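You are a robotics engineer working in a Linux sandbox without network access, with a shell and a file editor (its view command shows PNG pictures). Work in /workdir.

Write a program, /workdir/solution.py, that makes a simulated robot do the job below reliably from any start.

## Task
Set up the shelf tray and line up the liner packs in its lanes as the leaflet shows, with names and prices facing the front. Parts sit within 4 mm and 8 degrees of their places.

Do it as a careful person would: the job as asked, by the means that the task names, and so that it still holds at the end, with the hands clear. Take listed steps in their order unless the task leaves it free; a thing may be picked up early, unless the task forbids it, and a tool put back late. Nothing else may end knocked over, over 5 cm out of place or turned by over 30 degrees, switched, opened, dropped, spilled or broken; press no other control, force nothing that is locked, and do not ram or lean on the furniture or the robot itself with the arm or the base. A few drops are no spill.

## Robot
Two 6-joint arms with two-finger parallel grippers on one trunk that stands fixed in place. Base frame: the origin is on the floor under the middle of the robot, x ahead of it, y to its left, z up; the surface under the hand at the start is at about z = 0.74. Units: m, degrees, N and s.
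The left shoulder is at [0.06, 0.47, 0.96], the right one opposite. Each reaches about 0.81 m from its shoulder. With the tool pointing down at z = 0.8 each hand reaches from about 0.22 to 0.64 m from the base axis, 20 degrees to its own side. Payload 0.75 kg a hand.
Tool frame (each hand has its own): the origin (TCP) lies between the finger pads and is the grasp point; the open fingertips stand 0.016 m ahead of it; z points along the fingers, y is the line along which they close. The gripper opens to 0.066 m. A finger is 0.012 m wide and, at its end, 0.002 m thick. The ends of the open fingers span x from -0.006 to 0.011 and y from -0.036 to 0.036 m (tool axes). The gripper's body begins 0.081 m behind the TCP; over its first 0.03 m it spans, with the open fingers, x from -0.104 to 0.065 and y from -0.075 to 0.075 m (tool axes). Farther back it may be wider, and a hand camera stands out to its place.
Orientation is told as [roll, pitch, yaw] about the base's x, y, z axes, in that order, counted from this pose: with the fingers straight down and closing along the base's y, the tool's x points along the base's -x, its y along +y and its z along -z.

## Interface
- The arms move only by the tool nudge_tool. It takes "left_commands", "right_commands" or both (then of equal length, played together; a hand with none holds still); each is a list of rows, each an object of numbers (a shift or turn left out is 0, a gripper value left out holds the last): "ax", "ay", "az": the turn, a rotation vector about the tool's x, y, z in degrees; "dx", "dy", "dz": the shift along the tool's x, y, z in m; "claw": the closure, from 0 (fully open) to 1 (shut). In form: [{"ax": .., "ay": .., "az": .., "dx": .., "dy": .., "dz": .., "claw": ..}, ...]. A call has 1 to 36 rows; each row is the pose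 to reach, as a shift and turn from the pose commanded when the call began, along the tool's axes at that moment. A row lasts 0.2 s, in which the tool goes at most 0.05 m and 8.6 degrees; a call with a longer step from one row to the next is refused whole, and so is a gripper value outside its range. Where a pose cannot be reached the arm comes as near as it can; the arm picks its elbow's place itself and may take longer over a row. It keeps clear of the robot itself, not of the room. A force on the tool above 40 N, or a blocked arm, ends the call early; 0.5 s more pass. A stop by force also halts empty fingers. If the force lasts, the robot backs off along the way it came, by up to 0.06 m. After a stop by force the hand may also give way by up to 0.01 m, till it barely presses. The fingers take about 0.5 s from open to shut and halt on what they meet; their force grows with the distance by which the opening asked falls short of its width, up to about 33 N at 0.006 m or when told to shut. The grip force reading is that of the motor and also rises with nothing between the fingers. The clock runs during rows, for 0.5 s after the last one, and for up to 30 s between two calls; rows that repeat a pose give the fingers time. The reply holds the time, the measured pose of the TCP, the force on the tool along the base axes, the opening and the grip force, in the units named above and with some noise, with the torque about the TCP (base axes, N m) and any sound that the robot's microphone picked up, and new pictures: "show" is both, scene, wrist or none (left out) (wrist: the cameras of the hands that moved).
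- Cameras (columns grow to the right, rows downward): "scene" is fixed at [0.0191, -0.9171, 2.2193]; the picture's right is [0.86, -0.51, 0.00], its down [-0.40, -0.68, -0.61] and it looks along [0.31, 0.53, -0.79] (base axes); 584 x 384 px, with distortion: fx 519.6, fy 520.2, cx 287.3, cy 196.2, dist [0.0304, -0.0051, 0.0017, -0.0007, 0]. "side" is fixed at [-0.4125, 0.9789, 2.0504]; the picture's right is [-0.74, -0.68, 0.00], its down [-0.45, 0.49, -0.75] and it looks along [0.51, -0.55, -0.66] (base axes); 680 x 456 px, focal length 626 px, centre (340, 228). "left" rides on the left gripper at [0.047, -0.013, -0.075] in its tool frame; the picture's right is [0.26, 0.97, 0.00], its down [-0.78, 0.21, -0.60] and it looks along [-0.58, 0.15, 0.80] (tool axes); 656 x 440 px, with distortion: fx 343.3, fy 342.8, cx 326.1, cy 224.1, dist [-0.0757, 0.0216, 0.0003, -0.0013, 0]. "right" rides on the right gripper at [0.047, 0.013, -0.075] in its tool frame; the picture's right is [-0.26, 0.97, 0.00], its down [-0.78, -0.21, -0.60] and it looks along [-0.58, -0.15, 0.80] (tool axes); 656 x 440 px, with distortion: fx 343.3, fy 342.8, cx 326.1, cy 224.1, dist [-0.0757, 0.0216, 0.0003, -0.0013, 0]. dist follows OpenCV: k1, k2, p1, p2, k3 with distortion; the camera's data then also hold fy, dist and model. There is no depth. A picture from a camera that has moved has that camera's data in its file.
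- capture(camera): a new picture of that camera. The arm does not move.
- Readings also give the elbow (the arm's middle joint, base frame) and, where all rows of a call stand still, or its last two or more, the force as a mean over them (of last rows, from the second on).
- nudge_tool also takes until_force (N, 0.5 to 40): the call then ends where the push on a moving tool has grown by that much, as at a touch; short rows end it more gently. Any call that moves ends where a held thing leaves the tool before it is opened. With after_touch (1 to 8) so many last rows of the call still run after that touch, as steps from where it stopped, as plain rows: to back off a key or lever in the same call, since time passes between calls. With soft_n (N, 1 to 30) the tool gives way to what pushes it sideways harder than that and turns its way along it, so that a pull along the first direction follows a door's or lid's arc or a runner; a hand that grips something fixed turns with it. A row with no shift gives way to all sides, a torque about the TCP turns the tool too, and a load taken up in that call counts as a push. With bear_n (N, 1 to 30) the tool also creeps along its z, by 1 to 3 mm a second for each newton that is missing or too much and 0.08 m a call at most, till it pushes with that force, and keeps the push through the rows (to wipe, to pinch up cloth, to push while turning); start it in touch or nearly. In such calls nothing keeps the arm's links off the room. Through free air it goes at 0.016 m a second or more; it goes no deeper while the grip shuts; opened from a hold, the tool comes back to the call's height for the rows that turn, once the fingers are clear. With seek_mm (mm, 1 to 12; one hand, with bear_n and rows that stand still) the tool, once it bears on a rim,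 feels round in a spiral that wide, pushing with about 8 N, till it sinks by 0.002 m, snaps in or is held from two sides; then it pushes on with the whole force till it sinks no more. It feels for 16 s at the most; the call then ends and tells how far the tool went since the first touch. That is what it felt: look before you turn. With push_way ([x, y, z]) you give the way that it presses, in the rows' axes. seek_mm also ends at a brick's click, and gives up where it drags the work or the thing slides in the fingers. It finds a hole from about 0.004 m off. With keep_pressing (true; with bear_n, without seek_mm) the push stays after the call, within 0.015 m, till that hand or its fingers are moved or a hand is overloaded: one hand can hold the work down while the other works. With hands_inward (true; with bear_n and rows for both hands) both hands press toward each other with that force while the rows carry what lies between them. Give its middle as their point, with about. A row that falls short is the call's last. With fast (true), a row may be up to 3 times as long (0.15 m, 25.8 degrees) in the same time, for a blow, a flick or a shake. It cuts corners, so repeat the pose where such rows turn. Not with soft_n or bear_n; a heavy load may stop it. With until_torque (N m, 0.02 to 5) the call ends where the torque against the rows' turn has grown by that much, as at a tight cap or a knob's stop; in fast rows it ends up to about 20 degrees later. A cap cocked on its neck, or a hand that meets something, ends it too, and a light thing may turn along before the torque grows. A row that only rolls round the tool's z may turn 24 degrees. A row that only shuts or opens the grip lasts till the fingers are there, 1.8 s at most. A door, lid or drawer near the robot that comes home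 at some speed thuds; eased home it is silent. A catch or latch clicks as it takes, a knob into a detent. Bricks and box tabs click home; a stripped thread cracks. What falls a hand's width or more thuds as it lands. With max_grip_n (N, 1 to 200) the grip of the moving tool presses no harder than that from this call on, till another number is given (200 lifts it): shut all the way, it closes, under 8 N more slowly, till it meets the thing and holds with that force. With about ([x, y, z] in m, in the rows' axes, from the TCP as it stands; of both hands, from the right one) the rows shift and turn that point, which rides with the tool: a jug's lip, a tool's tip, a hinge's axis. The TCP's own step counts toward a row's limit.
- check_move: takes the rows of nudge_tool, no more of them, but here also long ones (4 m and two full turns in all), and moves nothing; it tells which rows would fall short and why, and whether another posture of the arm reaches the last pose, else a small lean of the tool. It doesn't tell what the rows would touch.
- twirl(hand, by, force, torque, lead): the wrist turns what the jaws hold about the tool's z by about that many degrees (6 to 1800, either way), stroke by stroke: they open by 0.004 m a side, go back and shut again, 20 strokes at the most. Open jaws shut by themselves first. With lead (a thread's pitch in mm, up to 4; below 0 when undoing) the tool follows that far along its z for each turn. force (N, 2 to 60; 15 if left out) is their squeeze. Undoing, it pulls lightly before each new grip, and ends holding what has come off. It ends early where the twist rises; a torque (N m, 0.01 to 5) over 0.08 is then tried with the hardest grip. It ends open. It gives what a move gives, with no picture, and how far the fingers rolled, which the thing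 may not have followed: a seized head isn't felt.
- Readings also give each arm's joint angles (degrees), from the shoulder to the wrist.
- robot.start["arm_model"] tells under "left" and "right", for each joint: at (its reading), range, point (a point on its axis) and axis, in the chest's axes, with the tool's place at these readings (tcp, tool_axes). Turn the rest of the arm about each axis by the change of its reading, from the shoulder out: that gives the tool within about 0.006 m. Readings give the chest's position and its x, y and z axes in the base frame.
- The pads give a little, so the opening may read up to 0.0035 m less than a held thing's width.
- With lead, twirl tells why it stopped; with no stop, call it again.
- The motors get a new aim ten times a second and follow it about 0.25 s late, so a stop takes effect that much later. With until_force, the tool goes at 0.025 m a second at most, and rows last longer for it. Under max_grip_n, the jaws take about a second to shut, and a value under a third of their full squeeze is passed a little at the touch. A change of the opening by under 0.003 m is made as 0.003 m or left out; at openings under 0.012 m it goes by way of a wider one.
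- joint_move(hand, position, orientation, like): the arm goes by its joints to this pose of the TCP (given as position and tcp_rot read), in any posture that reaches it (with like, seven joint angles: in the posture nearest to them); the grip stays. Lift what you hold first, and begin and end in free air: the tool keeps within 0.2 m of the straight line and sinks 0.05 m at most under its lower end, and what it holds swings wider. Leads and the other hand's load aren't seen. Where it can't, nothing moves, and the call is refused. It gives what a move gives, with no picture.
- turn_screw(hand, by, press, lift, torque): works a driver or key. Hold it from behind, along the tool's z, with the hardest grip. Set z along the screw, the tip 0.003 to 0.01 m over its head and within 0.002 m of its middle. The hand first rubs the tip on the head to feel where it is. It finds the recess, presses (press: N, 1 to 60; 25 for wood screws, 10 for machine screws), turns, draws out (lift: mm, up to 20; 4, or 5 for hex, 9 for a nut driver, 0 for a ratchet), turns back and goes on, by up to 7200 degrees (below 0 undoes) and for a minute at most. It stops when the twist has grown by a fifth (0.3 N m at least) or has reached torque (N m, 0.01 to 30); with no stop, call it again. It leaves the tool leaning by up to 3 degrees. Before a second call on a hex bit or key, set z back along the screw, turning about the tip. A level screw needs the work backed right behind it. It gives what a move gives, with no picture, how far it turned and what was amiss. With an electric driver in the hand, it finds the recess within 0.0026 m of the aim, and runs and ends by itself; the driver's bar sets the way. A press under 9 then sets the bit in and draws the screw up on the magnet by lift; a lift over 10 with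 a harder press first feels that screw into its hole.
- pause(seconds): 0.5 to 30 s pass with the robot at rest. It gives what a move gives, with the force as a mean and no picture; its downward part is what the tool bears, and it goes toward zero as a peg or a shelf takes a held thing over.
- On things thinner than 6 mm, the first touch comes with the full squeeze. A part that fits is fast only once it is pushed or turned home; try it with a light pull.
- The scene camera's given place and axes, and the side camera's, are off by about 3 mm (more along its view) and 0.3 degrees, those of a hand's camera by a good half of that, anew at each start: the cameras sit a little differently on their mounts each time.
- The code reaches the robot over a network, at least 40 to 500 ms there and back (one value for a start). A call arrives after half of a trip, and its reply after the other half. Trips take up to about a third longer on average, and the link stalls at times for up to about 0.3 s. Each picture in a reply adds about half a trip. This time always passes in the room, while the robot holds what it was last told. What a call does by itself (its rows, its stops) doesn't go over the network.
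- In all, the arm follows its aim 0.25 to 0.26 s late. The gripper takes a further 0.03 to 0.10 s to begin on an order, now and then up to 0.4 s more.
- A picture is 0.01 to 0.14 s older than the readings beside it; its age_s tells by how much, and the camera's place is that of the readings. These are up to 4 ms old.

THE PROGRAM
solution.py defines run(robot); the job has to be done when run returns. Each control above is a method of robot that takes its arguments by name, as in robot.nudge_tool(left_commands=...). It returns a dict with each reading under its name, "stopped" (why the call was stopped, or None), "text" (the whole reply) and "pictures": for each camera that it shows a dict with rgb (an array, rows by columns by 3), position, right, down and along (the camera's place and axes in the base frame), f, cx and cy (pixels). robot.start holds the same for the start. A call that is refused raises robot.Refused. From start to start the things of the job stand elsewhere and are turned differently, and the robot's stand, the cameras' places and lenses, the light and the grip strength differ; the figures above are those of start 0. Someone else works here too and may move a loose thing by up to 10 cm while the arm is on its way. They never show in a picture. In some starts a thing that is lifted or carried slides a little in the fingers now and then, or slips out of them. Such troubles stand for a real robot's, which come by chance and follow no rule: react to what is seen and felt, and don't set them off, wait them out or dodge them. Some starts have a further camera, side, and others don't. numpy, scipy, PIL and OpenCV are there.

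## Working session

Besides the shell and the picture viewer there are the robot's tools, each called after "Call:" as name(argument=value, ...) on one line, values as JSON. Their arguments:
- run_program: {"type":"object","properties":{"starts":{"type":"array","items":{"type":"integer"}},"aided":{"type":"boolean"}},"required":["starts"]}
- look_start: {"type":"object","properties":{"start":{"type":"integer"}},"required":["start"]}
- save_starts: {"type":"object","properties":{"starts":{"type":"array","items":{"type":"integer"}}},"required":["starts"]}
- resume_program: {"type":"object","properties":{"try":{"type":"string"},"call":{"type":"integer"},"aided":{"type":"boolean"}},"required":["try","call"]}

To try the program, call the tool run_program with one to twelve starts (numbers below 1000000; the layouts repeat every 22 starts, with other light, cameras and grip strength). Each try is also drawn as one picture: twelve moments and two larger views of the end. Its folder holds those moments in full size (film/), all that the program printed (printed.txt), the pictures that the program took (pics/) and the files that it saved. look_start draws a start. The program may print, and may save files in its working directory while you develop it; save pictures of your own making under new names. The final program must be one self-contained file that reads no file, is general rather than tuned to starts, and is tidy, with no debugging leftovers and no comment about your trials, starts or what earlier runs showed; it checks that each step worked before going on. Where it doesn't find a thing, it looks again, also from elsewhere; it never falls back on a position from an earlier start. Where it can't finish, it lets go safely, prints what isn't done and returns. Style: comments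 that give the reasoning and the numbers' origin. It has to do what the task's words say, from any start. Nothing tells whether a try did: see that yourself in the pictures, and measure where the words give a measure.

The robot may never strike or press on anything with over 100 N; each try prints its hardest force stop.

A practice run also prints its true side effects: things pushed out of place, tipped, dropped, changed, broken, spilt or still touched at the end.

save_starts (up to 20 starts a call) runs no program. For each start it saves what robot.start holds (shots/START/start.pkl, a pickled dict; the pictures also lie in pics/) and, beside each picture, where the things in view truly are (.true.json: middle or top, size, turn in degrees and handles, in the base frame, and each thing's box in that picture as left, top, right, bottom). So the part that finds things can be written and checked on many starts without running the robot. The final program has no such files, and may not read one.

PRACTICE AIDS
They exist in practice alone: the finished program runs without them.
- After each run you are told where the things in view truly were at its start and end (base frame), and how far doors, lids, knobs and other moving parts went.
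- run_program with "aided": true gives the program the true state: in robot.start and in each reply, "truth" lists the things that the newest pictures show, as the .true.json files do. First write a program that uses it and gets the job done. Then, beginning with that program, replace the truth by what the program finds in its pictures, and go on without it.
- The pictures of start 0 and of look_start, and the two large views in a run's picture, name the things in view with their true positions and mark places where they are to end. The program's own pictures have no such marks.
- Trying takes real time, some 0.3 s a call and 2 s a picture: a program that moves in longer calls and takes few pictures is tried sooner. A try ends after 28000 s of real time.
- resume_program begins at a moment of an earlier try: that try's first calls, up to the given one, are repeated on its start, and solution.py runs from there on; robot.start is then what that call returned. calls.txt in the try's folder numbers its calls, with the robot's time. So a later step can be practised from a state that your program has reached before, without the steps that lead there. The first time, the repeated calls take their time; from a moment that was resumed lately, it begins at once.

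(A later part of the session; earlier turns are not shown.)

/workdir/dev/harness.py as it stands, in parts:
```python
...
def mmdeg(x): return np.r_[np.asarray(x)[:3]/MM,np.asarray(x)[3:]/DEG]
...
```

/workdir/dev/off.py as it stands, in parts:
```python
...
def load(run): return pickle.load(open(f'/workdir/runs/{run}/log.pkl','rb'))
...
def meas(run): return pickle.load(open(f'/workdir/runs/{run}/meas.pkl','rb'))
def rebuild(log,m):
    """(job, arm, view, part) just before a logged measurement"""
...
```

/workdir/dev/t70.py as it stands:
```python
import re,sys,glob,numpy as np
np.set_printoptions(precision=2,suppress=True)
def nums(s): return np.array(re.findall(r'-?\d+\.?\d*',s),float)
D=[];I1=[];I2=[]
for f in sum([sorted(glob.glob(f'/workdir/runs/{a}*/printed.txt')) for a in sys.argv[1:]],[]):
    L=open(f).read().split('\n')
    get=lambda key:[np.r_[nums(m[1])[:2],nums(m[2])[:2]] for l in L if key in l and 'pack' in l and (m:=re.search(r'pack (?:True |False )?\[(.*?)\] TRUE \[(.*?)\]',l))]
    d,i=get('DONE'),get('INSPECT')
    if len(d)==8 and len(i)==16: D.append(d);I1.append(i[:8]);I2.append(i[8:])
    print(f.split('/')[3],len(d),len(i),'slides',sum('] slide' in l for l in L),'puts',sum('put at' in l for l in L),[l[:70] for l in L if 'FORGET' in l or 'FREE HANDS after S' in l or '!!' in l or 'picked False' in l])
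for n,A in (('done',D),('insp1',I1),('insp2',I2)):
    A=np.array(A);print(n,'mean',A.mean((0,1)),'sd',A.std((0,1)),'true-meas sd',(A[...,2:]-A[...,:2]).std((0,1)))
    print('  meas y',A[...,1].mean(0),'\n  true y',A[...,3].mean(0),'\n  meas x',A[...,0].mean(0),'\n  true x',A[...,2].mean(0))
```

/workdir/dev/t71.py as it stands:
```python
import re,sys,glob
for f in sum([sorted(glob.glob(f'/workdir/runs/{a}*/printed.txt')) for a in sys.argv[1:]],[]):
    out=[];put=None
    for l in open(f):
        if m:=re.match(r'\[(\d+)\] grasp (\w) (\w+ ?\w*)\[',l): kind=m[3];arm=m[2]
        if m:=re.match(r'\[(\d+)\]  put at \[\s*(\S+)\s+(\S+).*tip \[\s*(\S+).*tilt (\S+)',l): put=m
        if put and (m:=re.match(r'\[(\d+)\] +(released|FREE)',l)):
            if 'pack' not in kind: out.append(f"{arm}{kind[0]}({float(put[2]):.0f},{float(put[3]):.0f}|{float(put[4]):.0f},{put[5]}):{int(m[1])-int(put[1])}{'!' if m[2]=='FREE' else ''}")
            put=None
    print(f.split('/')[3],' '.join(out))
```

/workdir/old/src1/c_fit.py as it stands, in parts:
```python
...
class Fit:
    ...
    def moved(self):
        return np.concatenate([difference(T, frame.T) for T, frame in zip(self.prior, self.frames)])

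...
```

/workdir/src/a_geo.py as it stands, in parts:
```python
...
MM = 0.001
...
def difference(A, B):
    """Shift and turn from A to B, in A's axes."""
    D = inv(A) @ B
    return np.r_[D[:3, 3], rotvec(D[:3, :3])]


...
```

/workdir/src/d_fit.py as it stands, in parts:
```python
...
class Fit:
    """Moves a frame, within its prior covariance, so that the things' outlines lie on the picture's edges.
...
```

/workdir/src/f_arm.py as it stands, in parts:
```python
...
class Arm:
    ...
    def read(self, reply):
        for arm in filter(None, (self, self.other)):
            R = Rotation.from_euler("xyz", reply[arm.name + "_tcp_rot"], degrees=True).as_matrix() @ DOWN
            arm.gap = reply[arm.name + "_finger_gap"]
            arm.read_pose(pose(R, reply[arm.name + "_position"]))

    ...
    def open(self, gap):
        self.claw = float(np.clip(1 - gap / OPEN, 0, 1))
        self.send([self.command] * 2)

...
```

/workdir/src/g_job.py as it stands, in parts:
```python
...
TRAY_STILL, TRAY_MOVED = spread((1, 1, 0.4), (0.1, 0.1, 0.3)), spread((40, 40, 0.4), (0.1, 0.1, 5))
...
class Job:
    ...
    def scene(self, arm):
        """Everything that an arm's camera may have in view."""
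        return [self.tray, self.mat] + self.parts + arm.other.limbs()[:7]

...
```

Call:
run_program(starts=[17,18,19,21,23,24], aided=true)

```text
start 17: the program ran to its end; ended at 2503 s after 1049 calls; force stops 0; side effects: none; picture: runs/031_start17/film.png
truly, at the start (base frame, m): lane divider middle [0.588, -0.11, 0.769], turned -90.0 degrees; lane divider middle [0.588, -0.16, 0.769], turned -90.0 degrees; lane divider middle [0.588, -0.21, 0.769], turned -90.0 degrees; tall back plate middle [0.588, -0.263, 0.783], turned 0.0 degrees; low front fence middle [0.588, -0.32, 0.767], turned 0.0 degrees; plain liner pack middle [0.641, 0.413, 0.778], turned 152.0 degrees; plain liner pack middle [0.658, 0.215, 0.778], turned -86.0 degrees; plain liner pack middle [0.553, 0.32, 0.778], turned -90.0 degrees; plain liner pack middle [0.448, 0.32, 0.778], turned -93.0 degrees; price ticket middle [0.418, -0.26, 0.766], turned -90.0 degrees; rose liner pack middle [0.658, 0.32, 0.778], turned -96.0 degrees; rose liner pack middle [0.553, 0.425, 0.778], turned -92.0 degrees; rose liner pack middle [0.567, 0.221, 0.778], turned -20.0 degrees; rose liner pack middle [0.448, 0.215, 0.778], turned -96.0 degrees; price ticket middle [0.418, -0.15, 0.766], turned -90.0 degrees; shelf tray middle [0.55, 0.05, 0.757], turned -90.0 degrees
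truly, at the end (base frame, m): lane divider middle [0.558, 0.048, 0.775], turned -91.0 degrees; lane divider middle [0.558, -0.039, 0.775], turned -91.0 degrees; lane divider middle [0.559, 0.137, 0.775], turned -90.0 degrees; tall back plate middle [0.688, 0.047, 0.789], turned 89.0 degrees; low front fence middle [0.43, 0.05, 0.773], turned 89.0 degrees; plain liner pack middle [0.53, 0.092, 0.784], turned -90.0 degrees; plain liner pack middle [0.47, 0.093, 0.784], turned -90.0 degrees; plain liner pack middle [0.647, 0.093, 0.784], turned -91.0 degrees; plain liner pack middle [0.587, 0.093, 0.784], turned -90.0 degrees; price ticket middle [0.415, 0.094, 0.772], turned -91.0 degrees; rose liner pack middle [0.529, 0.004, 0.784], turned -91.0 degrees; rose liner pack middle [0.588, 0.002, 0.784], turned -91.0 degrees; rose liner pack middle [0.645, 0.004, 0.784], turned -90.0 degrees; rose liner pack middle [0.47, 0.006, 0.784], turned -90.0 degrees; price ticket middle [0.414, 0.006, 0.772], turned -91.0 degrees; security tag middle [0.248, -0.64, 0.75], turned -110.0 degrees
-12 lean 0 cam 0.2
[1004]  put at [-136.8  -44.2    5.5] tip [ 0.1 -0.  22.3] tilt -12 lean 0 cam 0.2
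[1016]     fit rose ticket BAD 0.90 n=9 moved [ 0.2 -0.2 -0.  -0.1 -0.2  0. ] sd [1.8 0.8 1.6 1.1 2.  0.5]
[1016]     fit rose ticket BAD 0.00 n=0 moved [ 1.2 -0.1 -0.1 -0.1 -2.6 -0. ] sd [4.2 1.1 3.3 1.2 6.9 0.5]
[1016]    measure l False rose ticket[421,2,753,-91] held true-est [-6.9  4.6  0.5] yaw -91.0 tilt 1
[1020]     fit rose ticket BAD 0.90 n=9 moved [-0.2 -0.  -0.  -0.4 -0.  -0. ] sd [1.7 1.2 0.5 2.2 0.2 0.6]
[1020]     fit rose ticket BAD 0.90 n=9 moved [-0.1 -0.1 -0.2 -0.5 -0.3 -0.1] sd [1.8 1.1 3.  2.4 3.9 0.6]
[1020]    measure l False rose ticket[420,2,753,-91]  true-est [-6.4  4.1  0.5] yaw -91.0 tilt 0
[1022]   released rose ticket[420,2,753,-91] true-est [-5.8  3.7  0.5] yaw -91.0 tilt 0
[1022] DONE rose ticket [-0.6 -0.   0.7  0.  -0.1 -0.1] TRUE [1.2 0.6 0.5] yaw -91.0 tilt 0 t 2437.5
[1048] INSPECT back plate True [-0.5 -0.3  0.3  0.9  0.1  0.1] TRUE [-0.4 -0.9  0.5] yaw 89.0 tilt 0
[1048] INSPECT divider True [ 0.8 -0.3  0.6 -0.3 -0.   0.2] TRUE [-1.5 -0.3  0.5] yaw -90.0 tilt 0
[1048] INSPECT divider True [-0.4 -0.1 -0.5  0.2 -0.   0.1] TRUE [-0.9 -0.9  0.5] yaw -91.0 tilt 0
[1048] INSPECT divider True [-0.1 -0.8 -0.8  1.  -0.   0.1] TRUE [0.6 0.5 0.5] yaw -91.0 tilt 0
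[1048] INSPECT plain pack True [-0.7 -1.3 -0.3 -0.1 -0.   0.2] TRUE [-1.5 -1.8  1. ] yaw -91.0 tilt 0
[1048] INSPECT plain pack True [-0.6 -1.5  0.  -0.1 -0.1  0.4] TRUE [-0.4 -2.6  1. ] yaw -90.0 tilt 0
[1048] INSPECT plain pack True [ 1.5 -0.2  0.  -0.2 -0.1  0.1] TRUE [ 1.6 -0.3  1. ] yaw -90.0 tilt 0
[1048] INSPECT plain pack True [ 0.6 -0.4  0.  -0.1 -0.   0.4] TRUE [ 1.6 -1.2  1. ] yaw -90.0 tilt 0
[1048] INSPECT rose pack True [-0.7 -2.   0.  -0.1 -0.2  0.4] TRUE [-0.8 -2.2  1. ] yaw -90.0 tilt 0
[1048] INSPECT rose pack True [ 1.8  0.4 -0.4 -0.1 -0.1  0.4] TRUE [2.1 0.  1. ] yaw -91.0 tilt 0
[1048] INSPECT rose pack True [ 0.7  0.5 -0.4 -0.1 -0.1 -0.2] TRUE [1.2 0.2 1. ] yaw -91.0 tilt 0
[1048] INSPECT rose pack True [-0.8  0.8 -0.1 -0.1 -0.   0.5] TRUE [0.2 0.4 1. ] yaw -90.0 tilt 0
[1048] INSPECT fence True [-0.3 -1.4  0.2  5.   0.  -0.1] TRUE [1.1 1.  0.5] yaw 89.0 tilt 5
[1048] INSPECT plain ticket True [ 1.   0.2  0.  -0.2 -0.  -0.1] TRUE [1.6 0.  0.5] yaw -91.0 tilt 0
[1048] INSPECT rose ticket True [-0.2 -0.   0.  -0.7 -0.1 -0.4] TRUE [1.2 0.6 0.5] yaw -91.0 tilt 0
[1048] FREE HANDS after None
All parts are in their places.
calls 1049 time 2502.4 cpu 104

start 18: the program ran to its end; ended at 1917 s after 840 calls; force stops 0; side effects: none; picture: runs/031_start18/film.png
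truly, at the start (base frame, m): lane divider middle [0.588, -0.16, 0.769], turned -90.0 degrees; lane divider middle [0.588, -0.21, 0.769], turned -90.0 degrees; lane divider middle [0.588, -0.26, 0.769], turned -90.0 degrees; tall back plate middle [0.588, -0.313, 0.783], turned 0.0 degrees; low front fence middle [0.588, -0.37, 0.767], turned 0.0 degrees; plain liner pack middle [0.652, 0.363, 0.778], turned -37.0 degrees; plain liner pack middle [0.658, 0.165, 0.778], turned -86.0 degrees; plain liner pack middle [0.553, 0.27, 0.778], turned -90.0 degrees; plain liner pack middle [0.448, 0.27, 0.778], turned -93.0 degrees; price ticket middle [0.418, -0.31, 0.766], turned -90.0 degrees; rose liner pack middle [0.674, 0.259, 0.778], turned 168.0 degrees; rose liner pack middle [0.553, 0.375, 0.778], turned -92.0 degrees; rose liner pack middle [0.553, 0.165, 0.778], turned -91.0 degrees; rose liner pack middle [0.448, 0.165, 0.778], turned -96.0 degrees; price ticket middle [0.418, -0.2, 0.766], turned -90.0 degrees
truly, at the end (base frame, m): lane divider middle [0.558, 0.089, 0.775], turned -90.0 degrees; lane divider middle [0.559, 0.001, 0.775], turned -90.0 degrees; lane divider middle [0.557, -0.087, 0.775], turned -90.0 degrees; tall back plate middle [0.687, 0.002, 0.789], turned 90.0 degrees; low front fence middle [0.43, 0.001, 0.773], turned -90.0 degrees; plain liner pack middle [0.645, 0.043, 0.784], turned -89.0 degrees; plain liner pack middle [0.469, 0.042, 0.784], turned -89.0 degrees; plain liner pack middle [0.527, 0.043, 0.784], turned -89.0 degrees; plain liner pack middle [0.588, 0.044, 0.784], turned -90.0 degrees; price ticket middle [0.414, 0.045, 0.772], turned -90.0 degrees; rose liner pack middle [0.469, -0.044, 0.784], turned -90.0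 degrees; rose liner pack middle [0.586, -0.043, 0.784], turned -90.0 degrees; rose liner pack middle [0.646, -0.044, 0.784], turned -90.0 degrees; rose liner pack middle [0.528, -0.044, 0.784], turned -90.0 degrees; price ticket middle [0.414, -0.044, 0.772], turned -90.0 degrees; security tag middle [0.248, -0.69, 0.75], turned -110.0 degrees
 [-136.8   44.2    5.5] tip [ 0.1 -0.  22.1] tilt -24 lean 0 cam 0.4
[789]   released plain ticket[414,51,753,-90] true-est [-0.4 -6.4  0.5] yaw -90.0 tilt 0
[789] DONE plain ticket [-0.1  0.4  0.1  0.   0.  -0.1] TRUE [0.2 0.8 0.5] yaw -90.0 tilt 0 t 1806.5
[789] grasp R rose ticket[418,-195,748,-90] tip [ 0.  0. 22.] tilt 0 lean 0 cam 0.0
[800]  put at [-136.8  -44.2    5.5] tip [-0.   0.  22.2] tilt 0 lean -0 cam -0.0
[810]     fit rose ticket BAD 0.70 n=7 moved [ 0.5 -0.3  0.1 -0.1 -0.   0. ] sd [1.8 0.8 1.6 1.1 1.9 0.5]
[810]     fit rose ticket BAD 0.64 n=7 moved [ 1.5 -0.1 -0.   0.  -0.5  0. ] sd [3.9 1.1 3.4 1.2 6.8 0.5]
[810]    measure l False rose ticket[415,-37,754,-90] held true-est [-1.  -7.2 -0.2] yaw -90.0 tilt 0
[814]   released rose ticket[414,-37,754,-90] true-est [-0.5 -6.8  0.5] yaw -90.0 tilt 0
[814] DONE rose ticket [ 0.4  0.2  0.  -0.8  0.  -0. ] TRUE [0.8 0.8 0.5] yaw -90.0 tilt 0 t 1860.2
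[839] INSPECT back plate True [ 0.1 -1.9 -0.6  2.7 -0.1 -0.2] TRUE [-1.  -0.9  0.5] yaw 90.0 tilt 0
[839] INSPECT divider True [ 0.6 -0.2  0.6  0.1  0.1  0.2] TRUE [ 0.  -0.4  0.5] yaw -90.0 tilt 0
[839] INSPECT divider True [ 0.5  0.3  0.5 -0.   0.2 -0. ] TRUE [1.  0.  0.5] yaw -90.0 tilt 0
[839] INSPECT divider True [ 0.9 -0.5 -0.3  0.4  0.1 -0.1] TRUE [-1.   0.4  0.5] yaw -90.0 tilt 0
[839] INSPECT plain pack True [ 1.8 -1.5 -0.6 -0.1  0.1  1. ] TRUE [ 2.2 -2.   1. ] yaw -89.0 tilt 0
[839] INSPECT plain pack True [ 0.7  0.7 -0.1 -0.   0.1  0.4] TRUE [1.2 0.2 1. ] yaw -90.0 tilt 0
[839] INSPECT plain pack True [ 1.5 -0.9 -0.1 -0.   0.   0.1] TRUE [ 2.2 -1.6  1. ] yaw -89.0 tilt 0
[839] INSPECT plain pack True [ 2.5 -0.6  0.  -0.  -0.   0.2] TRUE [ 3.2 -0.4  1. ] yaw -89.0 tilt 0
[839] INSPECT rose pack True [ 0.1 -0.4 -0.8 -0.1  0.   0.2] TRUE [ 0.8 -1.   1. ] yaw -90.0 tilt 0
[839] INSPECT rose pack True [-0.5 -1.2 -0.6 -0.1  0.1  1. ] TRUE [-0.2 -1.8  1. ] yaw -90.0 tilt 0
[839] INSPECT rose pack True [ 0.8 -0.4 -0.4 -0.1  0.  -0.3] TRUE [ 0.8 -0.6  1. ] yaw -90.0 tilt 0
[839] INSPECT rose pack True [ 0.6 -0.4 -0.3 -0.1  0.2  0.3] TRUE [ 0.8 -0.4  1. ] yaw -90.0 tilt 0
[839] INSPECT fence True [-0.1  1.3 -0.1 -5.2  0.  -0.1] TRUE [0.  2.  0.5] yaw -90.0 tilt 5
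[839] INSPECT plain ticket True [-0.1  0.5 -0.3  0.1  0.  -0.1] TRUE [0.2 0.8 0.5] yaw -90.0 tilt 0
[839] INSPECT rose ticket True [-1.2 -1.1 -0.3  2.6 -0.   0.2] TRUE [0.8 0.8 0.5] yaw -90.0 tilt 0
[839] FREE HANDS after None
All parts are in their places.
calls 840 time 1917.2 cpu 71

start 19: the program ran to its end; ended at 1924 s after 793 calls; force stops 0; side effects: none; picture: runs/031_start19/film.png
truly, at the start (base frame, m): lane divider middle [0.588, -0.16, 0.769], turned -90.0 degrees; lane divider middle [0.588, -0.21, 0.769], turned -90.0 degrees; lane divider middle [0.588, -0.26, 0.769], turned -90.0 degrees; tall back plate middle [0.588, -0.314, 0.783], turned 0.0 degrees; low front fence middle [0.588, -0.37, 0.767], turned 0.0 degrees; plain liner pack middle [0.658, 0.375, 0.778], turned -86.0 degrees; plain liner pack middle [0.658, 0.165, 0.778], turned -86.0 degrees; plain liner pack middle [0.539, 0.26, 0.778], turned -140.0 degrees; plain liner pack middle [0.448, 0.27, 0.778], turned -93.0 degrees; price ticket middle [0.418, -0.31, 0.766], turned -90.0 degrees; rose liner pack middle [0.658, 0.27, 0.778], turned -96.0 degrees; rose liner pack middle [0.548, 0.392, 0.778], turned -64.0 degrees; rose liner pack middle [0.553, 0.165, 0.778], turned -91.0 degrees; rose liner pack middle [0.448, 0.165, 0.778], turned -96.0 degrees; price ticket middle [0.418, -0.2, 0.766], turned -90.0 degrees; shelf tray middle [0.55, 0.0, 0.757], turned -90.0 degrees
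truly, at the end (base frame, m): lane divider middle [0.561, 0.087, 0.775], turned -90.0 degrees; lane divider middle [0.56, -0.001, 0.775], turned -90.0 degrees; lane divider middle [0.559, -0.089, 0.775], turned -90.0 degrees; tall back plate middle [0.69, -0.001, 0.789], turned 90.0 degrees; low front fence middle [0.433, -0.002, 0.773], turned 90.0 degrees; plain liner pack middle [0.53, 0.044, 0.784], turned -89.0 degrees; plain liner pack middle [0.472, 0.044, 0.784], turned -89.0 degrees; plain liner pack middle [0.592, 0.043, 0.784], turned -90.0 degrees; plain liner pack middle [0.648, 0.042, 0.784], turned -89.0 degrees; price ticket middle [0.417, 0.044, 0.772], turned -90.0 degrees; rose liner pack middle [0.474, -0.044, 0.784], turned -90.0 degrees; rose liner pack middle [0.648, -0.044, 0.784], turned -90.0 degrees; rose liner pack middle [0.59, -0.047, 0.784], turned -90.0 degrees; rose liner pack middle [0.53, -0.045, 0.784], turned -89.0 degrees; price ticket middle [0.417, -0.044, 0.772], turned -90.0 degrees; security tag middle [0.248, -0.69, 0.75], turned -110.0 degrees
p [ 1.   0.  23.4] tilt -24 lean -0 cam 0.4
[741]   released plain ticket[415,55,753,-90] true-est [  2.2 -11.    0.5] yaw -90.0 tilt 0
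[741] DONE plain ticket [-0.3  0.3  0.4 -0.1  0.   0. ] TRUE [-0.8  0.8  0.5] yaw -90.0 tilt 0 t 1809.4
[741] grasp R rose ticket[418,-188,748,-89] tip [ 0.  0. 22.] tilt -6 lean 0 cam 0.1
[752]  put at [-136.8  -44.2    5.5] tip [-0.6  0.  20.7] tilt -6 lean -0 cam 0.1
[762]     fit rose ticket BAD 0.91 n=10 moved [ 0.1  0.   0.1 -0.1 -0.2  0. ] sd [1.8 0.8 1.6 1.1 1.9 0.5]
[762]     fit rose ticket BAD 0.90 n=9 moved [ 0.9  0.1  0.8 -0.1 -2.8  0. ] sd [3.7 1.1 3.3 1.2 6.1 0.5]
[762]    measure l False rose ticket[415,-33,754,-90] held true-est [  1.6 -10.9   0.2] yaw -90.0 tilt 0
[766]   released rose ticket[415,-33,753,-90] true-est [  1.9 -10.7   0.5] yaw -90.0 tilt 0
[766] DONE rose ticket [-0.3  0.4  0.3 -0.8  0.   0.1] TRUE [-1.2  0.8  0.5] yaw -90.0 tilt 0 t 1864.4
[792] INSPECT back plate True [-0.1 -0.8 -0.2  1.1 -0.1 -0.1] TRUE [-0.  -0.9  0.5] yaw 90.0 tilt 0
[792] INSPECT divider True [ 1.   1.1  0.7 -3.4  0.1  0.2] TRUE [ 0.  -0.4  0.5] yaw -90.0 tilt 0
[792] INSPECT divider True [ 0.6  0.1 -0.   0.   0.1  0.1] TRUE [-1.   0.   0.5] yaw -90.0 tilt 0
[792] INSPECT divider True [ 0.1 -0.1  0.   0.1  0.  -0.1] TRUE [-2.   0.4  0.5] yaw -90.0 tilt 0
[792] INSPECT plain pack True [ 0.9 -1.7  0.2 -0.   0.1  1.2] TRUE [ 1.2 -2.   1. ] yaw -89.0 tilt 0
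[792] INSPECT plain pack True [-0.2  1.4  0.2  0.   0.   0.5] TRUE [0.2 1.2 1. ] yaw -90.0 tilt 0
[792] INSPECT plain pack True [-0.8 -0.8  0.1  0.1  0.1  0.6] TRUE [-0.8 -1.6  1. ] yaw -89.0 tilt 0
[792] INSPECT plain pack True [-1.4 -0.4  0.   0.1  0.1  0.4] TRUE [-0.8 -0.4  1. ] yaw -89.0 tilt 0
[792] INSPECT rose pack True [-1.9 -0.7 -0.4 -0.1  0.1  0.2] TRUE [-1.2 -2.   1. ] yaw -90.0 tilt 0
[792] INSPECT rose pack True [ 0.5  1.2 -0.6  0.   0.1  1.1] TRUE [ 1.8 -0.8  1. ] yaw -90.0 tilt 0
[792] INSPECT rose pack True [-0.6 -0.4 -0.6  0.   0.1  0.5] TRUE [-0.2 -1.6  1. ] yaw -89.0 tilt 0
[792] INSPECT rose pack True [-0.9  2.3 -0.5  0.   0.1  0.2] TRUE [-1.2  1.6  1. ] yaw -90.0 tilt 0
[792] INSPECT fence True [-0.6 -1.3 -0.4  5.4 -0.  -0.1] TRUE [1.  2.  0.5] yaw 90.0 tilt 5
[792] INSPECT plain ticket True [-0.2  0.6 -0.5  0.2  0.  -0.1] TRUE [-0.8  0.8  0.5] yaw -90.0 tilt 0
[792] INSPECT rose ticket True [-1.8 -1.  -0.5  2.5 -0.   0.2] TRUE [-1.2  0.8  0.5] yaw -90.0 tilt 0
[792] FREE HANDS after None
All parts are in their places.
calls 793 time 1924.0 cpu 66

start 21: the program ran to its end; ended at 1888 s after 818 calls; force stops 0; side effects: none; picture: runs/031_start21/film.png
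truly, at the start (base frame, m): lane divider middle [0.588, -0.11, 0.769], turned -90.0 degrees; lane divider middle [0.588, -0.16, 0.769], turned -90.0 degrees; lane divider middle [0.588, -0.21, 0.769], turned -90.0 degrees; tall back plate middle [0.588, -0.264, 0.783], turned 0.0 degrees; low front fence middle [0.588, -0.32, 0.767], turned 0.0 degrees; plain liner pack middle [0.658, 0.425, 0.778], turned -86.0 degrees; plain liner pack middle [0.658, 0.215, 0.778], turned -86.0 degrees; plain liner pack middle [0.553, 0.32, 0.778], turned -90.0 degrees; plain liner pack middle [0.448, 0.32, 0.778], turned -93.0 degrees; price ticket middle [0.418, -0.26, 0.766], turned -90.0 degrees; rose liner pack middle [0.658, 0.32, 0.778], turned -96.0 degrees; rose liner pack middle [0.553, 0.425, 0.778], turned -92.0 degrees; rose liner pack middle [0.553, 0.215, 0.778], turned -91.0 degrees; rose liner pack middle [0.448, 0.215, 0.778], turned -96.0 degrees; price ticket middle [0.418, -0.15, 0.766], turned -90.0 degrees; shelf tray middle [0.55, 0.05, 0.757], turned -90.0 degrees
truly, at the end (base frame, m): lane divider middle [0.562, 0.05, 0.775], turned -90.0 degrees; lane divider middle [0.562, 0.138, 0.775], turned -90.0 degrees; lane divider middle [0.562, -0.038, 0.775], turned -90.0 degrees; tall back plate middle [0.691, 0.049, 0.789], turned 90.0 degrees; low front fence middle [0.433, 0.05, 0.773], turned 90.0 degrees; plain liner pack middle [0.533, 0.092, 0.784], turned -90.0 degrees; plain liner pack middle [0.472, 0.093, 0.784], turned -89.0 degrees; plain liner pack middle [0.649, 0.094, 0.784], turned -90.0 degrees; plain liner pack middle [0.592, 0.095, 0.784], turned -90.0 degrees; price ticket middle [0.418, 0.093, 0.772], turned -90.0 degrees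; rose liner pack middle [0.473, 0.006, 0.784], turned -90.0 degrees; rose liner pack middle [0.531, 0.005, 0.784], turned -90.0 degrees; rose liner pack middle [0.652, 0.005, 0.784], turned -91.0 degrees; rose liner pack middle [0.591, 0.005, 0.784], turned -90.0 degrees; price ticket middle [0.418, 0.007, 0.772], turned -90.0 degrees; security tag middle [0.248, -0.64, 0.75], turned -110.0 degrees
0.  -2.8  0. ] sd [4.1 1.1 3.2 1.2 8.1 0.5]
[784]    measure l False rose ticket[421,0,755,-90] held true-est [-2.9  6.8 -0.9] yaw -90.0 tilt 0
[788]     fit rose ticket BAD 1.00 n=11 moved [-0.6  0.2 -0.  -0.4 -0.  -0.1] sd [1.3 1.  0.5 2.2 0.2 0.5]
[788]     fit rose ticket BAD 1.00 n=10 moved [-0.2  0.2 -0.5 -0.6 -0.4 -0.1] sd [1.8 1.  2.  2.3 3.8 0.5]
[788]    measure l False rose ticket[420,0,753,-90]  true-est [-1.8  7.4  0.5] yaw -90.0 tilt 0
[790]   released rose ticket[420,0,753,-91] true-est [-1.8  7.1  0.5] yaw -90.0 tilt 0
[790] DONE rose ticket [-0.2  0.2  0.  -0.5 -0.1 -0. ] TRUE [-1.2  0.8  0.5] yaw -90.0 tilt 0 t 1828.7
[813]     fit plain ticket BAD 0.00 n=0 moved [0. 0. 0. 0. 0. 0.] sd [2.  3.  0.5 4.  0.2 0.7]
[813]     fit plain ticket BAD 0.00 n=0 moved [0. 0. 0. 0. 0. 0.] sd [2.  2.  5.  4.  4.  0.7]
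[813]    measure l False plain ticket[421,87,753,-90]  true-est [-3.1  5.6  0.5] yaw -90.0 tilt 0
[817] INSPECT back plate True [-0.   1.6  0.3 -0.9  0.1 -0.1] TRUE [ 1.  -0.9  0.5] yaw 90.0 tilt 0
[817] INSPECT divider True [-0.8  0.6 -1.3 -0.4 -0.1  0.2] TRUE [ 0.  -0.4  0.5] yaw -90.0 tilt 0
[817] INSPECT divider True [ 0.3  0.4 -0.6  0.5 -0.  -0. ] TRUE [0.  0.  0.5] yaw -90.0 tilt 0
[817] INSPECT divider True [ 0.8 -2.1 -0.4  4.8 -0.  -0. ] TRUE [0.  0.4 0.5] yaw -90.0 tilt 0
[817] INSPECT plain pack True [-0.3 -1.8 -0.1 -0.1 -0.1  0.5] TRUE [ 0.2 -2.   1. ] yaw -90.0 tilt 0
[817] INSPECT plain pack True [-0.4  0.   0.3 -0.1 -0.1  0.5] TRUE [-0.8  0.2  1. ] yaw -90.0 tilt 0
[817] INSPECT plain pack True [ 1.5  0.6  0.9 -0.1 -0.1  0.1] TRUE [2.2 0.4 1. ] yaw -90.0 tilt 0
[817] INSPECT plain pack True [ 1.  -1.1  0.5 -0.1 -0.   0.7] TRUE [ 1.2 -1.4  1. ] yaw -89.0 tilt 0
[817] INSPECT rose pack True [ 0.6  1.3  0.1 -0.2 -0.1 -0.1] TRUE [0.8 1.  1. ] yaw -91.0 tilt 0
[817] INSPECT rose pack True [ 0.3 -0.8  0.3 -0.1 -0.1  0.6] TRUE [ 0.8 -0.8  1. ] yaw -90.0 tilt 0
[817] INSPECT rose pack True [ 1.1 -1.   0.6 -0.2 -0.1  0.3] TRUE [ 0.8 -1.6  1. ] yaw -90.0 tilt 0
[817] INSPECT rose pack True [-0.1  0.1  0.5 -0.2 -0.1  0.1] TRUE [-0.2 -0.4  1. ] yaw -90.0 tilt 0
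[817] INSPECT fence True [ 0.3 -1.4  0.3  4.4  0.1 -0.1] TRUE [0.  1.  0.5] yaw 90.0 tilt 5
[817] INSPECT plain ticket True [ 1.1  0.5  0.1  0.  -0.1 -0.1] TRUE [1.2 0.8 0.5] yaw -90.0 tilt 0
[817] INSPECT rose ticket True [-0.6  0.2  0.1 -0.6 -0.2 -0.2] TRUE [-1.2  0.8  0.5] yaw -90.0 tilt 0
[817] FREE HANDS after None
All parts are in their places.
calls 818 time 1887.7 cpu 74

start 23: the program ran to its end; ended at 2310 s after 935 calls; force stops 0; side effects: none; picture: runs/031_start23/film.png
truly, at the start (base frame, m): lane divider middle [0.588, -0.16, 0.769], turned -90.0 degrees; lane divider middle [0.588, -0.21, 0.769], turned -90.0 degrees; lane divider middle [0.588, -0.26, 0.769], turned -90.0 degrees; tall back plate middle [0.588, -0.313, 0.783], turned 0.0 degrees; low front fence middle [0.588, -0.37, 0.767], turned 0.0 degrees; plain liner pack middle [0.656, 0.391, 0.778], turned 136.0 degrees; plain liner pack middle [0.658, 0.165, 0.778], turned -86.0 degrees; plain liner pack middle [0.561, 0.28, 0.778], turned 83.0 degrees; plain liner pack middle [0.448, 0.27, 0.778], turned -93.0 degrees; price ticket middle [0.418, -0.31, 0.766], turned -90.0 degrees; rose liner pack middle [0.658, 0.27, 0.778], turned -96.0 degrees; rose liner pack middle [0.569, 0.384, 0.778], turned 87.0 degrees; rose liner pack middle [0.553, 0.165, 0.778], turned -91.0 degrees; rose liner pack middle [0.448, 0.165, 0.778], turned -96.0 degrees; price ticket middle [0.418, -0.2, 0.766], turned -90.0 degrees; shelf tray middle [0.55, 0.0, 0.757], turned -90.0 degrees
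truly, at the end (base frame, m): lane divider middle [0.557, 0.089, 0.775], turned -90.0 degrees; lane divider middle [0.558, 0.002, 0.775], turned -90.0 degrees; lane divider middle [0.557, -0.088, 0.775], turned -90.0 degrees; tall back plate middle [0.686, 0.002, 0.789], turned 90.0 degrees; low front fence middle [0.428, 0.002, 0.773], turned -90.0 degrees; plain liner pack middle [0.529, 0.044, 0.784], turned -90.0 degrees; plain liner pack middle [0.468, 0.046, 0.784], turned -89.0 degrees; plain liner pack middle [0.585, 0.046, 0.784], turned -90.0 degrees; plain liner pack middle [0.646, 0.044, 0.784], turned -90.0 degrees; price ticket middle [0.413, 0.045, 0.772], turned -90.0 degrees; rose liner pack middle [0.47, -0.044, 0.784], turned -90.0 degrees; rose liner pack middle [0.528, -0.044, 0.784], turned -90.0 degrees; rose liner pack middle [0.586, -0.044, 0.784], turned -90.0 degrees; rose liner pack middle [0.646, -0.043, 0.784], turned -90.0 degrees; price ticket middle [0.414, -0.043, 0.772], turned -90.0 degrees; security tag middle [0.248, -0.69, 0.75], turned -110.0 degrees
. 0.] sd [ 7.6  1.3  6.   1.2 10.   0.5]
[896]    measure l False rose ticket[412,-38,788,-90] held true-est [ 1.9 -6.4 -0.6] yaw -90.0 tilt 0
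[898]     fit rose ticket BAD 0.00 n=0 moved [0. 0. 0. 0. 0. 0.] sd [2.2 1.3 2.  1.2 2.  0.5]
[898]     fit rose ticket BAD 0.00 n=0 moved [0. 0. 0. 0. 0. 0.] sd [ 7.6  1.3  6.   1.2 10.   0.5]
[898]    measure l False rose ticket[412,-38,788,-90] held true-est [ 2.  -6.4  0.1] yaw -90.0 tilt 0
[905]     fit rose ticket BAD 0.00 n=0 moved [0. 0. 0. 0. 0. 0.] sd [2.2 1.3 2.  1.2 2.  0.5]
[905]     fit rose ticket BAD 0.00 n=0 moved [0. 0. 0. 0. 0. 0.] sd [ 7.6  1.3  6.   1.2 10.   0.5]
[905]    measure l False rose ticket[412,-36,755,-90] held true-est [ 2.2 -6.1  0.7] yaw -90.0 tilt 0
[909]   released rose ticket[414,-38,754,-90] true-est [-0.9 -5.5  0.5] yaw -90.0 tilt 5
[909] DONE rose ticket [ 0.7  2.4 -0.1 -2.8 -0.   0. ] TRUE [-0.2  0.8  0.5] yaw -90.0 tilt 5 t 2255.7
[934] INSPECT back plate True [-0.  -2.2 -0.8  2.7 -0.1 -0.2] TRUE [-1.  -1.9  0.5] yaw 90.0 tilt 0
[934] INSPECT divider True [0.8 0.1 0.3 0.1 0.1 0.2] TRUE [-1.  -0.4  0.5] yaw -90.0 tilt 0
[934] INSPECT divider True [-0.  -0.2  0.  -0.4  0.  -0. ] TRUE [0.  1.  0.5] yaw -90.0 tilt 4
[934] INSPECT divider True [ 1.5 -2.3 -0.6  4.   0.1 -0.1] TRUE [-1.  -0.6  0.5] yaw -90.0 tilt 5
[934] INSPECT plain pack True [ 1.1 -0.3 -0.3  0.   0.   0.2] TRUE [ 1.2 -1.   1. ] yaw -90.0 tilt 0
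[934] INSPECT plain pack True [-0.7 -2.2 -0.1  0.1 -0.1  0.3] TRUE [-0.8 -2.8  1. ] yaw -90.0 tilt 0
[934] INSPECT plain pack True [ 0.6  0.6 -0.1  0.   0.   0.4] TRUE [1.2 0.4 1. ] yaw -90.0 tilt 0
[934] INSPECT plain pack True [-1.5 -1.2 -0.1  0.   0.   0.3] TRUE [-0.8 -1.4  1. ] yaw -89.0 tilt 0
[934] INSPECT rose pack True [-0.8 -0.7  0.1  0.  -0.   1.6] TRUE [-0.2 -1.   1. ] yaw -90.0 tilt 0
[934] INSPECT rose pack True [ 0.2 -0.7 -0.1  0.1 -0.   0.7] TRUE [ 0.8 -1.8  1. ] yaw -90.0 tilt 0
[934] INSPECT rose pack True [ 0.9  0.4 -0.5 -0.1  0.1  0.4] TRUE [ 0.8 -0.6  1. ] yaw -90.0 tilt 0
[934] INSPECT rose pack True [ 0.1  0.9 -0.4  0.  -0.  -0.6] TRUE [0.8 0.6 1. ] yaw -90.0 tilt 0
[934] INSPECT fence True [-0.8 -0.3 -0.2 -2.3 -0.  -0. ] TRUE [-1.  -0.   0.5] yaw -90.0 tilt 0
[934] INSPECT plain ticket True [ 0.3  0.2 -0.3 -0.3 -0.1 -0.1] TRUE [ 0.2 -0.2  0.5] yaw -90.0 tilt 0
[934] INSPECT rose ticket True [ 1.3  2.4 -0.2 -1.7 -0.1 -0.2] TRUE [-0.2  0.8  0.5] yaw -90.0 tilt 5
[934] FREE HANDS after None
All parts are in their places.
calls 935 time 2309.7 cpu 167

start 24: the program ran to its end; ended at 2348 s after 928 calls; force stops 0; side effects: none; picture: runs/031_start24/film.png
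truly, at the start (base frame, m): lane divider middle [0.588, -0.16, 0.769], turned -90.0 degrees; lane divider middle [0.588, -0.21, 0.769], turned -90.0 degrees; lane divider middle [0.588, -0.26, 0.769], turned -90.0 degrees; tall back plate middle [0.588, -0.314, 0.783], turned 0.0 degrees; low front fence middle [0.588, -0.37, 0.767], turned 0.0 degrees; plain liner pack middle [0.658, 0.375, 0.778], turned -86.0 degrees; plain liner pack middle [0.666, 0.16, 0.778], turned -168.0 degrees; plain liner pack middle [0.557, 0.26, 0.778], turned 127.0 degrees; plain liner pack middle [0.461, 0.273, 0.778], turned -119.0 degrees; price ticket middle [0.418, -0.31, 0.766], turned -90.0 degrees; rose liner pack middle [0.658, 0.27, 0.778], turned -96.0 degrees; rose liner pack middle [0.57, 0.392, 0.778], turned 134.0 degrees; rose liner pack middle [0.553, 0.165, 0.778], turned -91.0 degrees; rose liner pack middle [0.448, 0.165, 0.778], turned -96.0 degrees; price ticket middle [0.418, -0.2, 0.766], turned -90.0 degrees; shelf tray middle [0.55, 0.0, 0.757], turned -90.0 degrees
truly, at the end (base frame, m): lane divider middle [0.559, 0.087, 0.775], turned -90.0 degrees; lane divider middle [0.558, -0.001, 0.775], turned -90.0 degrees; lane divider middle [0.558, -0.089, 0.775], turned -90.0 degrees; tall back plate middle [0.687, -0.001, 0.789], turned 90.0 degrees; low front fence middle [0.43, -0.002, 0.773], turned 90.0 degrees; plain liner pack middle [0.53, 0.042, 0.784], turned -90.0 degrees; plain liner pack middle [0.47, 0.043, 0.784], turned -90.0 degrees; plain liner pack middle [0.587, 0.042, 0.784], turned -90.0 degrees; plain liner pack middle [0.646, 0.041, 0.784], turned -89.0 degrees; price ticket middle [0.414, 0.043, 0.772], turned -90.0 degrees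; rose liner pack middle [0.471, -0.044, 0.784], turned -90.0 degrees; rose liner pack middle [0.587, -0.046, 0.784], turned -90.0 degrees; rose liner pack middle [0.528, -0.047, 0.784], turned -89.0 degrees; rose liner pack middle [0.645, -0.045, 0.784], turned -90.0 degrees; price ticket middle [0.414, -0.045, 0.772], turned -90.0 degrees; security tag middle [0.248, -0.69, 0.75], turned -110.0 degrees
 tilt 0 t 2268.1
[905]     fit tray BAD 0.61 n=149 moved [ 0.5  0.1  0.  -0.   0.  -0. ] sd [0.2 0.2 0.4 0.1 0.1 0.1]
[905]     fit tray BAD 0.58 n=140 moved [ 7.2  0.1  0.  -0.   0.   0. ] sd [0.2 0.2 0.4 0.1 0.1 0.1]
[905]     fit tray BAD 0.57 n=123 moved [ 26.8 -11.2  -0.   -0.    0.   -0.1] sd [0.1 0.3 0.4 0.1 0.1 0.1]
[917]     fit tray BAD 0.64 n=150 moved [ 0.4 -0.4  0.   0.   0.   0. ] sd [0.1 0.1 0.3 0.1 0.1 0.1]
[917]     fit tray BAD 0.55 n=126 moved [ 7.4 -0.3 -0.  -0.   0.   0.1] sd [0.2 0.2 0.4 0.1 0.1 0.1]
[917]     fit tray BAD 0.51 n=121 moved [ 26.9 -18.5   0.   -0.    0.    0.1] sd [0.1 0.3 0.4 0.1 0.1 0.1]
[919]     fit tray BAD 0.50 n=128 moved [ 0.9 -0.1  0.1 -0.   0.   0.2] sd [0.1 0.3 0.3 0.1 0.1 0.1]
[919]     fit tray BAD 0.48 n=121 moved [ 7.3 -0.7  0.  -0.   0.  -0.1] sd [0.1 0.3 0.4 0.1 0.1 0.1]
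[919]     fit tray BAD 0.64 n=127 moved [27.7  9.4  0.   0.   0.  -0.1] sd [0.1 0.5 0.4 0.1 0.1 0.1]
[927] INSPECT back plate True [-0.1 -0.5  0.1  0.8 -0.1 -0. ] TRUE [-0.  -0.9  0.5] yaw 90.0 tilt 0
[927] INSPECT divider True [0.8 0.4 0.5 0.2 0.  0.3] TRUE [ 1.  -0.4  0.5] yaw -90.0 tilt 0
[927] INSPECT divider True [ 0.5 -0.  -0.3 -0.1  0.1  0.1] TRUE [0.  0.  0.5] yaw -90.0 tilt 0
[927] INSPECT divider True [ 0.9 -1.4  0.2  3.7  0.  -0.2] TRUE [0.  0.4 0.5] yaw -90.0 tilt 0
[927] INSPECT plain pack True [ 1.8 -1.8  0.3 -0.1 -0.   0.8] TRUE [ 2.2 -1.   1. ] yaw -89.0 tilt 0
[927] INSPECT plain pack True [ 0.1 -1.4  0.2  0.  -0.  -0.5] TRUE [ 1.2 -0.8  1. ] yaw -90.0 tilt 0
[927] INSPECT plain pack True [ 0.1  0.9  0.2 -0.1  0.   0.3] TRUE [1.2 1.4 1. ] yaw -90.0 tilt 0
[927] INSPECT plain pack True [-0.8  0.2  0.2 -0.1  0.1  0.4] TRUE [0.2 0.6 1. ] yaw -90.0 tilt 0
[927] INSPECT rose pack True [-0.7 -2.3  0.1 -0.   0.1  2.4] TRUE [-0.2 -2.   1. ] yaw -90.0 tilt 0
[927] INSPECT rose pack True [ 0.3 -1.4  0.2 -0.   0.1  1. ] TRUE [ 0.8 -0.8  1. ] yaw -90.0 tilt 0
[927] INSPECT rose pack True [ 2.1 -0.2  0.2 -0.1  0.1  0.5] TRUE [ 1.8 -0.6  1. ] yaw -89.0 tilt 0
[927] INSPECT rose pack True [-2.1  1.6  0.2 -0.1  0.   0.4] TRUE [-1.2  1.6  1. ] yaw -90.0 tilt 0
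[927] INSPECT fence True [-0.7 -1.6  0.4  4.6 -0.  -0.1] TRUE [1.  2.  0.5] yaw 90.0 tilt 5
[927] INSPECT plain ticket True [ 0.2  0.4  0.2 -0.3  0.  -0.1] TRUE [0.2 0.8 0.5] yaw -90.0 tilt 0
[927] INSPECT rose ticket True [-0.3  0.4  0.1 -0.9 -0.  -0.1] TRUE [-0.2  0.8  0.5] yaw -90.0 tilt 0
[927] FREE HANDS after None
All parts are in their places.
calls 928 time 2348.0 cpu 98
```

```bash
cd /workdir; python3 dev/t70.py 031 | cut -c1-700; python3 dev/t71.py 031; cat > dev/t79.py <<'E'
exec(open('/workdir/dev/off.py').read())
np.set_printoptions(precision=2)
for run in [f.split('/')[-1] for a in sys.argv[1:] for f in sorted(glob.glob(f'/workdir/runs/{a}*'))]:
    log=load(run);M=meas(run);out=[]
    for m in M:
        if m['part'] is not None: continue
        d=mmdeg(difference(m['before']['tray'],m['tray']))
        if m['ok'] and np.linalg.norm(d[:2])<4: continue
        job,arm,view,_=rebuild(log,m); r=[]
        for prior in (TRAY_STILL, TRAY_STILL * (5, 5, 1, 1, 1, 5) * (5, 5, 1, 1, 1, 5), TRAY_MOVED):
            f=Fit(view,[job.tray],job.scene(arm),job.tray,prior,least=2); r.append('%.2f/%d/%.0f'%(f.share,f.count,np.linalg.norm(f.moved[:2])/MM))
        print(run[4:],m['call'],m['by'],m['ok'],d[:2],*r,flush=True)
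E
python3 dev/t79.py 031 | cut -c1-150
```

```text
031_start17 8 16 slides 1 puts 23 ['[571] FREE HANDS after Stuck("the rose pack doesn\'t go down")', '  !! call 579 stopped: stopped in row 10 (left hand): the held thing l', '[581] FORGET rose pack[453,211,833,-96] held', '[670] FORGET rose pack[558,422,748,-92] ', '[670]   picked False gap 66.0']
031_start18 8 16 slides 2 puts 20 ['[581] FORGET rose pack[448,172,748,-96] ', '[581]   picked False gap 65.9']
031_start19 8 16 slides 1 puts 18 []
031_start21 8 16 slides 2 puts 18 []
031_start23 8 16 slides 3 puts 20 []
031_start24 8 16 slides 3 puts 19 ['[418]   picked False gap 65.9', '[426] FORGET plain pack[664,379,748,-86] ', '[426]   picked False gap 65.9']
done mean [ 0.2  -0.02  0.42 -0.18] sd [1.01 0.88 1.08 1.22] true-meas sd [0.49 0.77]
  meas y [-0.48  0.42  0.35 -0.03 -0.22 -0.1  -0.32  0.2 ] 
  true y [-1.33 -0.13  0.57 -0.23 -0.83 -0.3  -0.1   0.93] 
  meas x [ 0.57 -0.32  0.47 -0.12 -0.18  0.73  0.77 -0.3 ] 
  true x [ 0.7   0.03  0.7  -0.13  0.13  0.97  0.97 -0.03]
insp1 mean [ 0.31  0.01  0.42 -0.14] sd [1.   0.97 1.08 1.17] true-meas sd [0.47 0.7 ]
  meas y [-0.85  0.15  0.22 -0.02  0.03  0.13 -0.1   0.55] 
  true y [-1.17 -0.13  0.57 -0.23 -0.67 -0.3  -0.1   0.93] 
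  meas x [ 0.53 -0.33  0.53 -0.05 -0.02  1.    0.95 -0.15] 
  true x [ 0.7   0.03  0.7  -0.13  0.13  0.97  0.97 -0.03]
insp2 mean [ 0.19 -0.37  0.58 -0.72] sd [1.05 1.06 1.1  1.11] true-meas sd [0.44 0.52]
  meas y [-1.4  -0.5   0.03 -0.58 -0.8  -0.42 -0.18  0.88] 
  true y [-1.63 -0.77 -0.22 -0.7  -1.2  -1.   -0.8   0.57] 
  meas x [ 0.77 -0.18  0.73  0.07 -0.57  0.43  0.83 -0.53] 
  true x [ 0.92  0.1   1.27  0.77 -0.13  1.02  0.87 -0.13]
031_start17 Rb(-122,0|-29,-0):21 Lb(138,0|76,-18):16 Rd(8,-88|-37,-0):22 Ld(8,88|-36,24):16 Rd(8,0|-37,36):14 Rd(8,-88|0,18):13 Rf(-122,0|-29,18):15 Rp(-137,-44|-0,-12):21 Lp(-137,44|-0,6):20 Rr(-137,-44|0,-12):18
031_start18 Rb(-122,0|-1,-0):19 Rb(138,-0|-58,42):15 Rd(8,-0|-36,12):17 Ld(8,88|-37,12):16 Rd(8,-0|0,18):12 Rd(8,-88|-37,0):15 Rf(-122,-0|-0,-6):12 Rp(-137,44|0,-24):15 Rr(-137,-44|-0,0):14
031_start19 Rb(138,0|-76,42):23 Rd(8,0|-36,12):21 Ld(8,88|-37,18):16 Rd(8,-0|-38,12):14 Rd(8,-88|-38,-0):12 Rf(-122,0|-28,6):14 Rp(-137,44|1,-24):12 Rr(-137,-44|-1,-6):14
031_start21 Rb(-122,0|-28,0):22 Lb(138,0|57,-36):16 Rd(8,0|-37,30):18 Ld(8,88|1,12):12 Rd(8,0|-36,30):13 Rd(8,-88|-38,-0):12 Rf(-122,0|-28,18):12 Rp(-137,-44|-0,-12):17 Lp(-137,44|-1,12):19 Rr(-137,-44|-0,-12):14
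031_start23 Rb(-122,0|-1,-0):22 Rb(138,-0|-57,42):11 Rd(8,-0|-37,12):21 Ld(8,88|-37,12):16 Rd(8,0|0,18):13 Rd(8,-88|-37,0):11 Rf(-122,-0|-0,-6):15 Rp(-137,44|0,-24):15 Rr(-137,-44|0,0):19
031_start24 Rb(-122,0|-28,0):21 Rb(138,-0|-76,42):32 Rd(8,0|-37,12):21 Ld(8,88|-36,18):13 Rd(8,0|-38,12):24 Rd(8,-88|-36,0):14 Rf(-122,-0|-29,6):12 Rp(-137,44|-1,-24):17 Rr(-137,-44|1,-6):15
start17 482 put False [0. 0.] 0.00/0/0 0.00/0/0 0.00/0/0
start17 495 put False [0. 0.] 0.00/0/0 0.00/0/0 0.00/0/0
start17 512 put False [0. 0.] 0.00/0/0 0.00/0/0 0.00/0/0
start17 527 put False [0. 0.] 0.00/0/0 0.00/0/0 0.00/0/0
start17 542 put False [0. 0.] 0.00/0/0 0.00/0/0 0.00/0/0
start17 557 put False [0. 0.] 0.00/0/0 0.00/0/0 0.00/0/0
start17 601 put False [0. 0.] 0.00/0/0 0.00/0/0 0.00/0/0
start18 347 put False [0. 0.] 0.59/44/1 0.54/42/1 0.58/43/1
start18 454 put False [0. 0.] 0.00/0/0 1.00/10/0 0.90/9/1
start18 659 put False [0. 0.] 0.00/0/0 0.00/0/0 0.00/0/0
start18 717 check_tray False [0. 0.] 0.59/36/0 0.59/36/0 0.60/37/0
start19 676 check_tray False [0. 0.] 0.42/30/0 0.62/48/11 0.36/25/19
start19 678 check_tray True [ 1.45 -4.51] 0.53/82/3 0.79/119/5 0.79/120/5
start19 684 check_tray True [ 0.36 -4.57] 0.52/84/3 0.76/124/5 0.76/123/5
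start21 411 put False [0. 0.] 1.00/19/0 1.00/19/0 0.81/17/18
start21 446 put False [0. 0.] 0.88/14/1 0.88/15/1 0.93/14/1
start21 632 check False [0. 0.] 0.61/48/0 0.62/47/1 0.58/43/3
start21 640 check False [0. 0.] 0.60/77/0 0.48/70/3 0.54/86/3
start23 554 put False [0. 0.] 0.38/16/0 0.40/17/1 0.37/16/0
start24 488 put False [0. 0.] 0.00/0/0 0.00/0/0 0.00/0/0
start24 794 check_tray False [0. 0.] 0.54/30/1 0.60/34/1 0.48/30/14
start24 905 check False [0. 0.] 0.61/149/0 0.58/140/7 0.57/123/29
start24 917 check False [0. 0.] 0.64/150/1 0.55/126/7 0.51/121/33
start24 919 check False [0. 0.] 0.50/128/1 0.48/121/7 0.64/127/29
```

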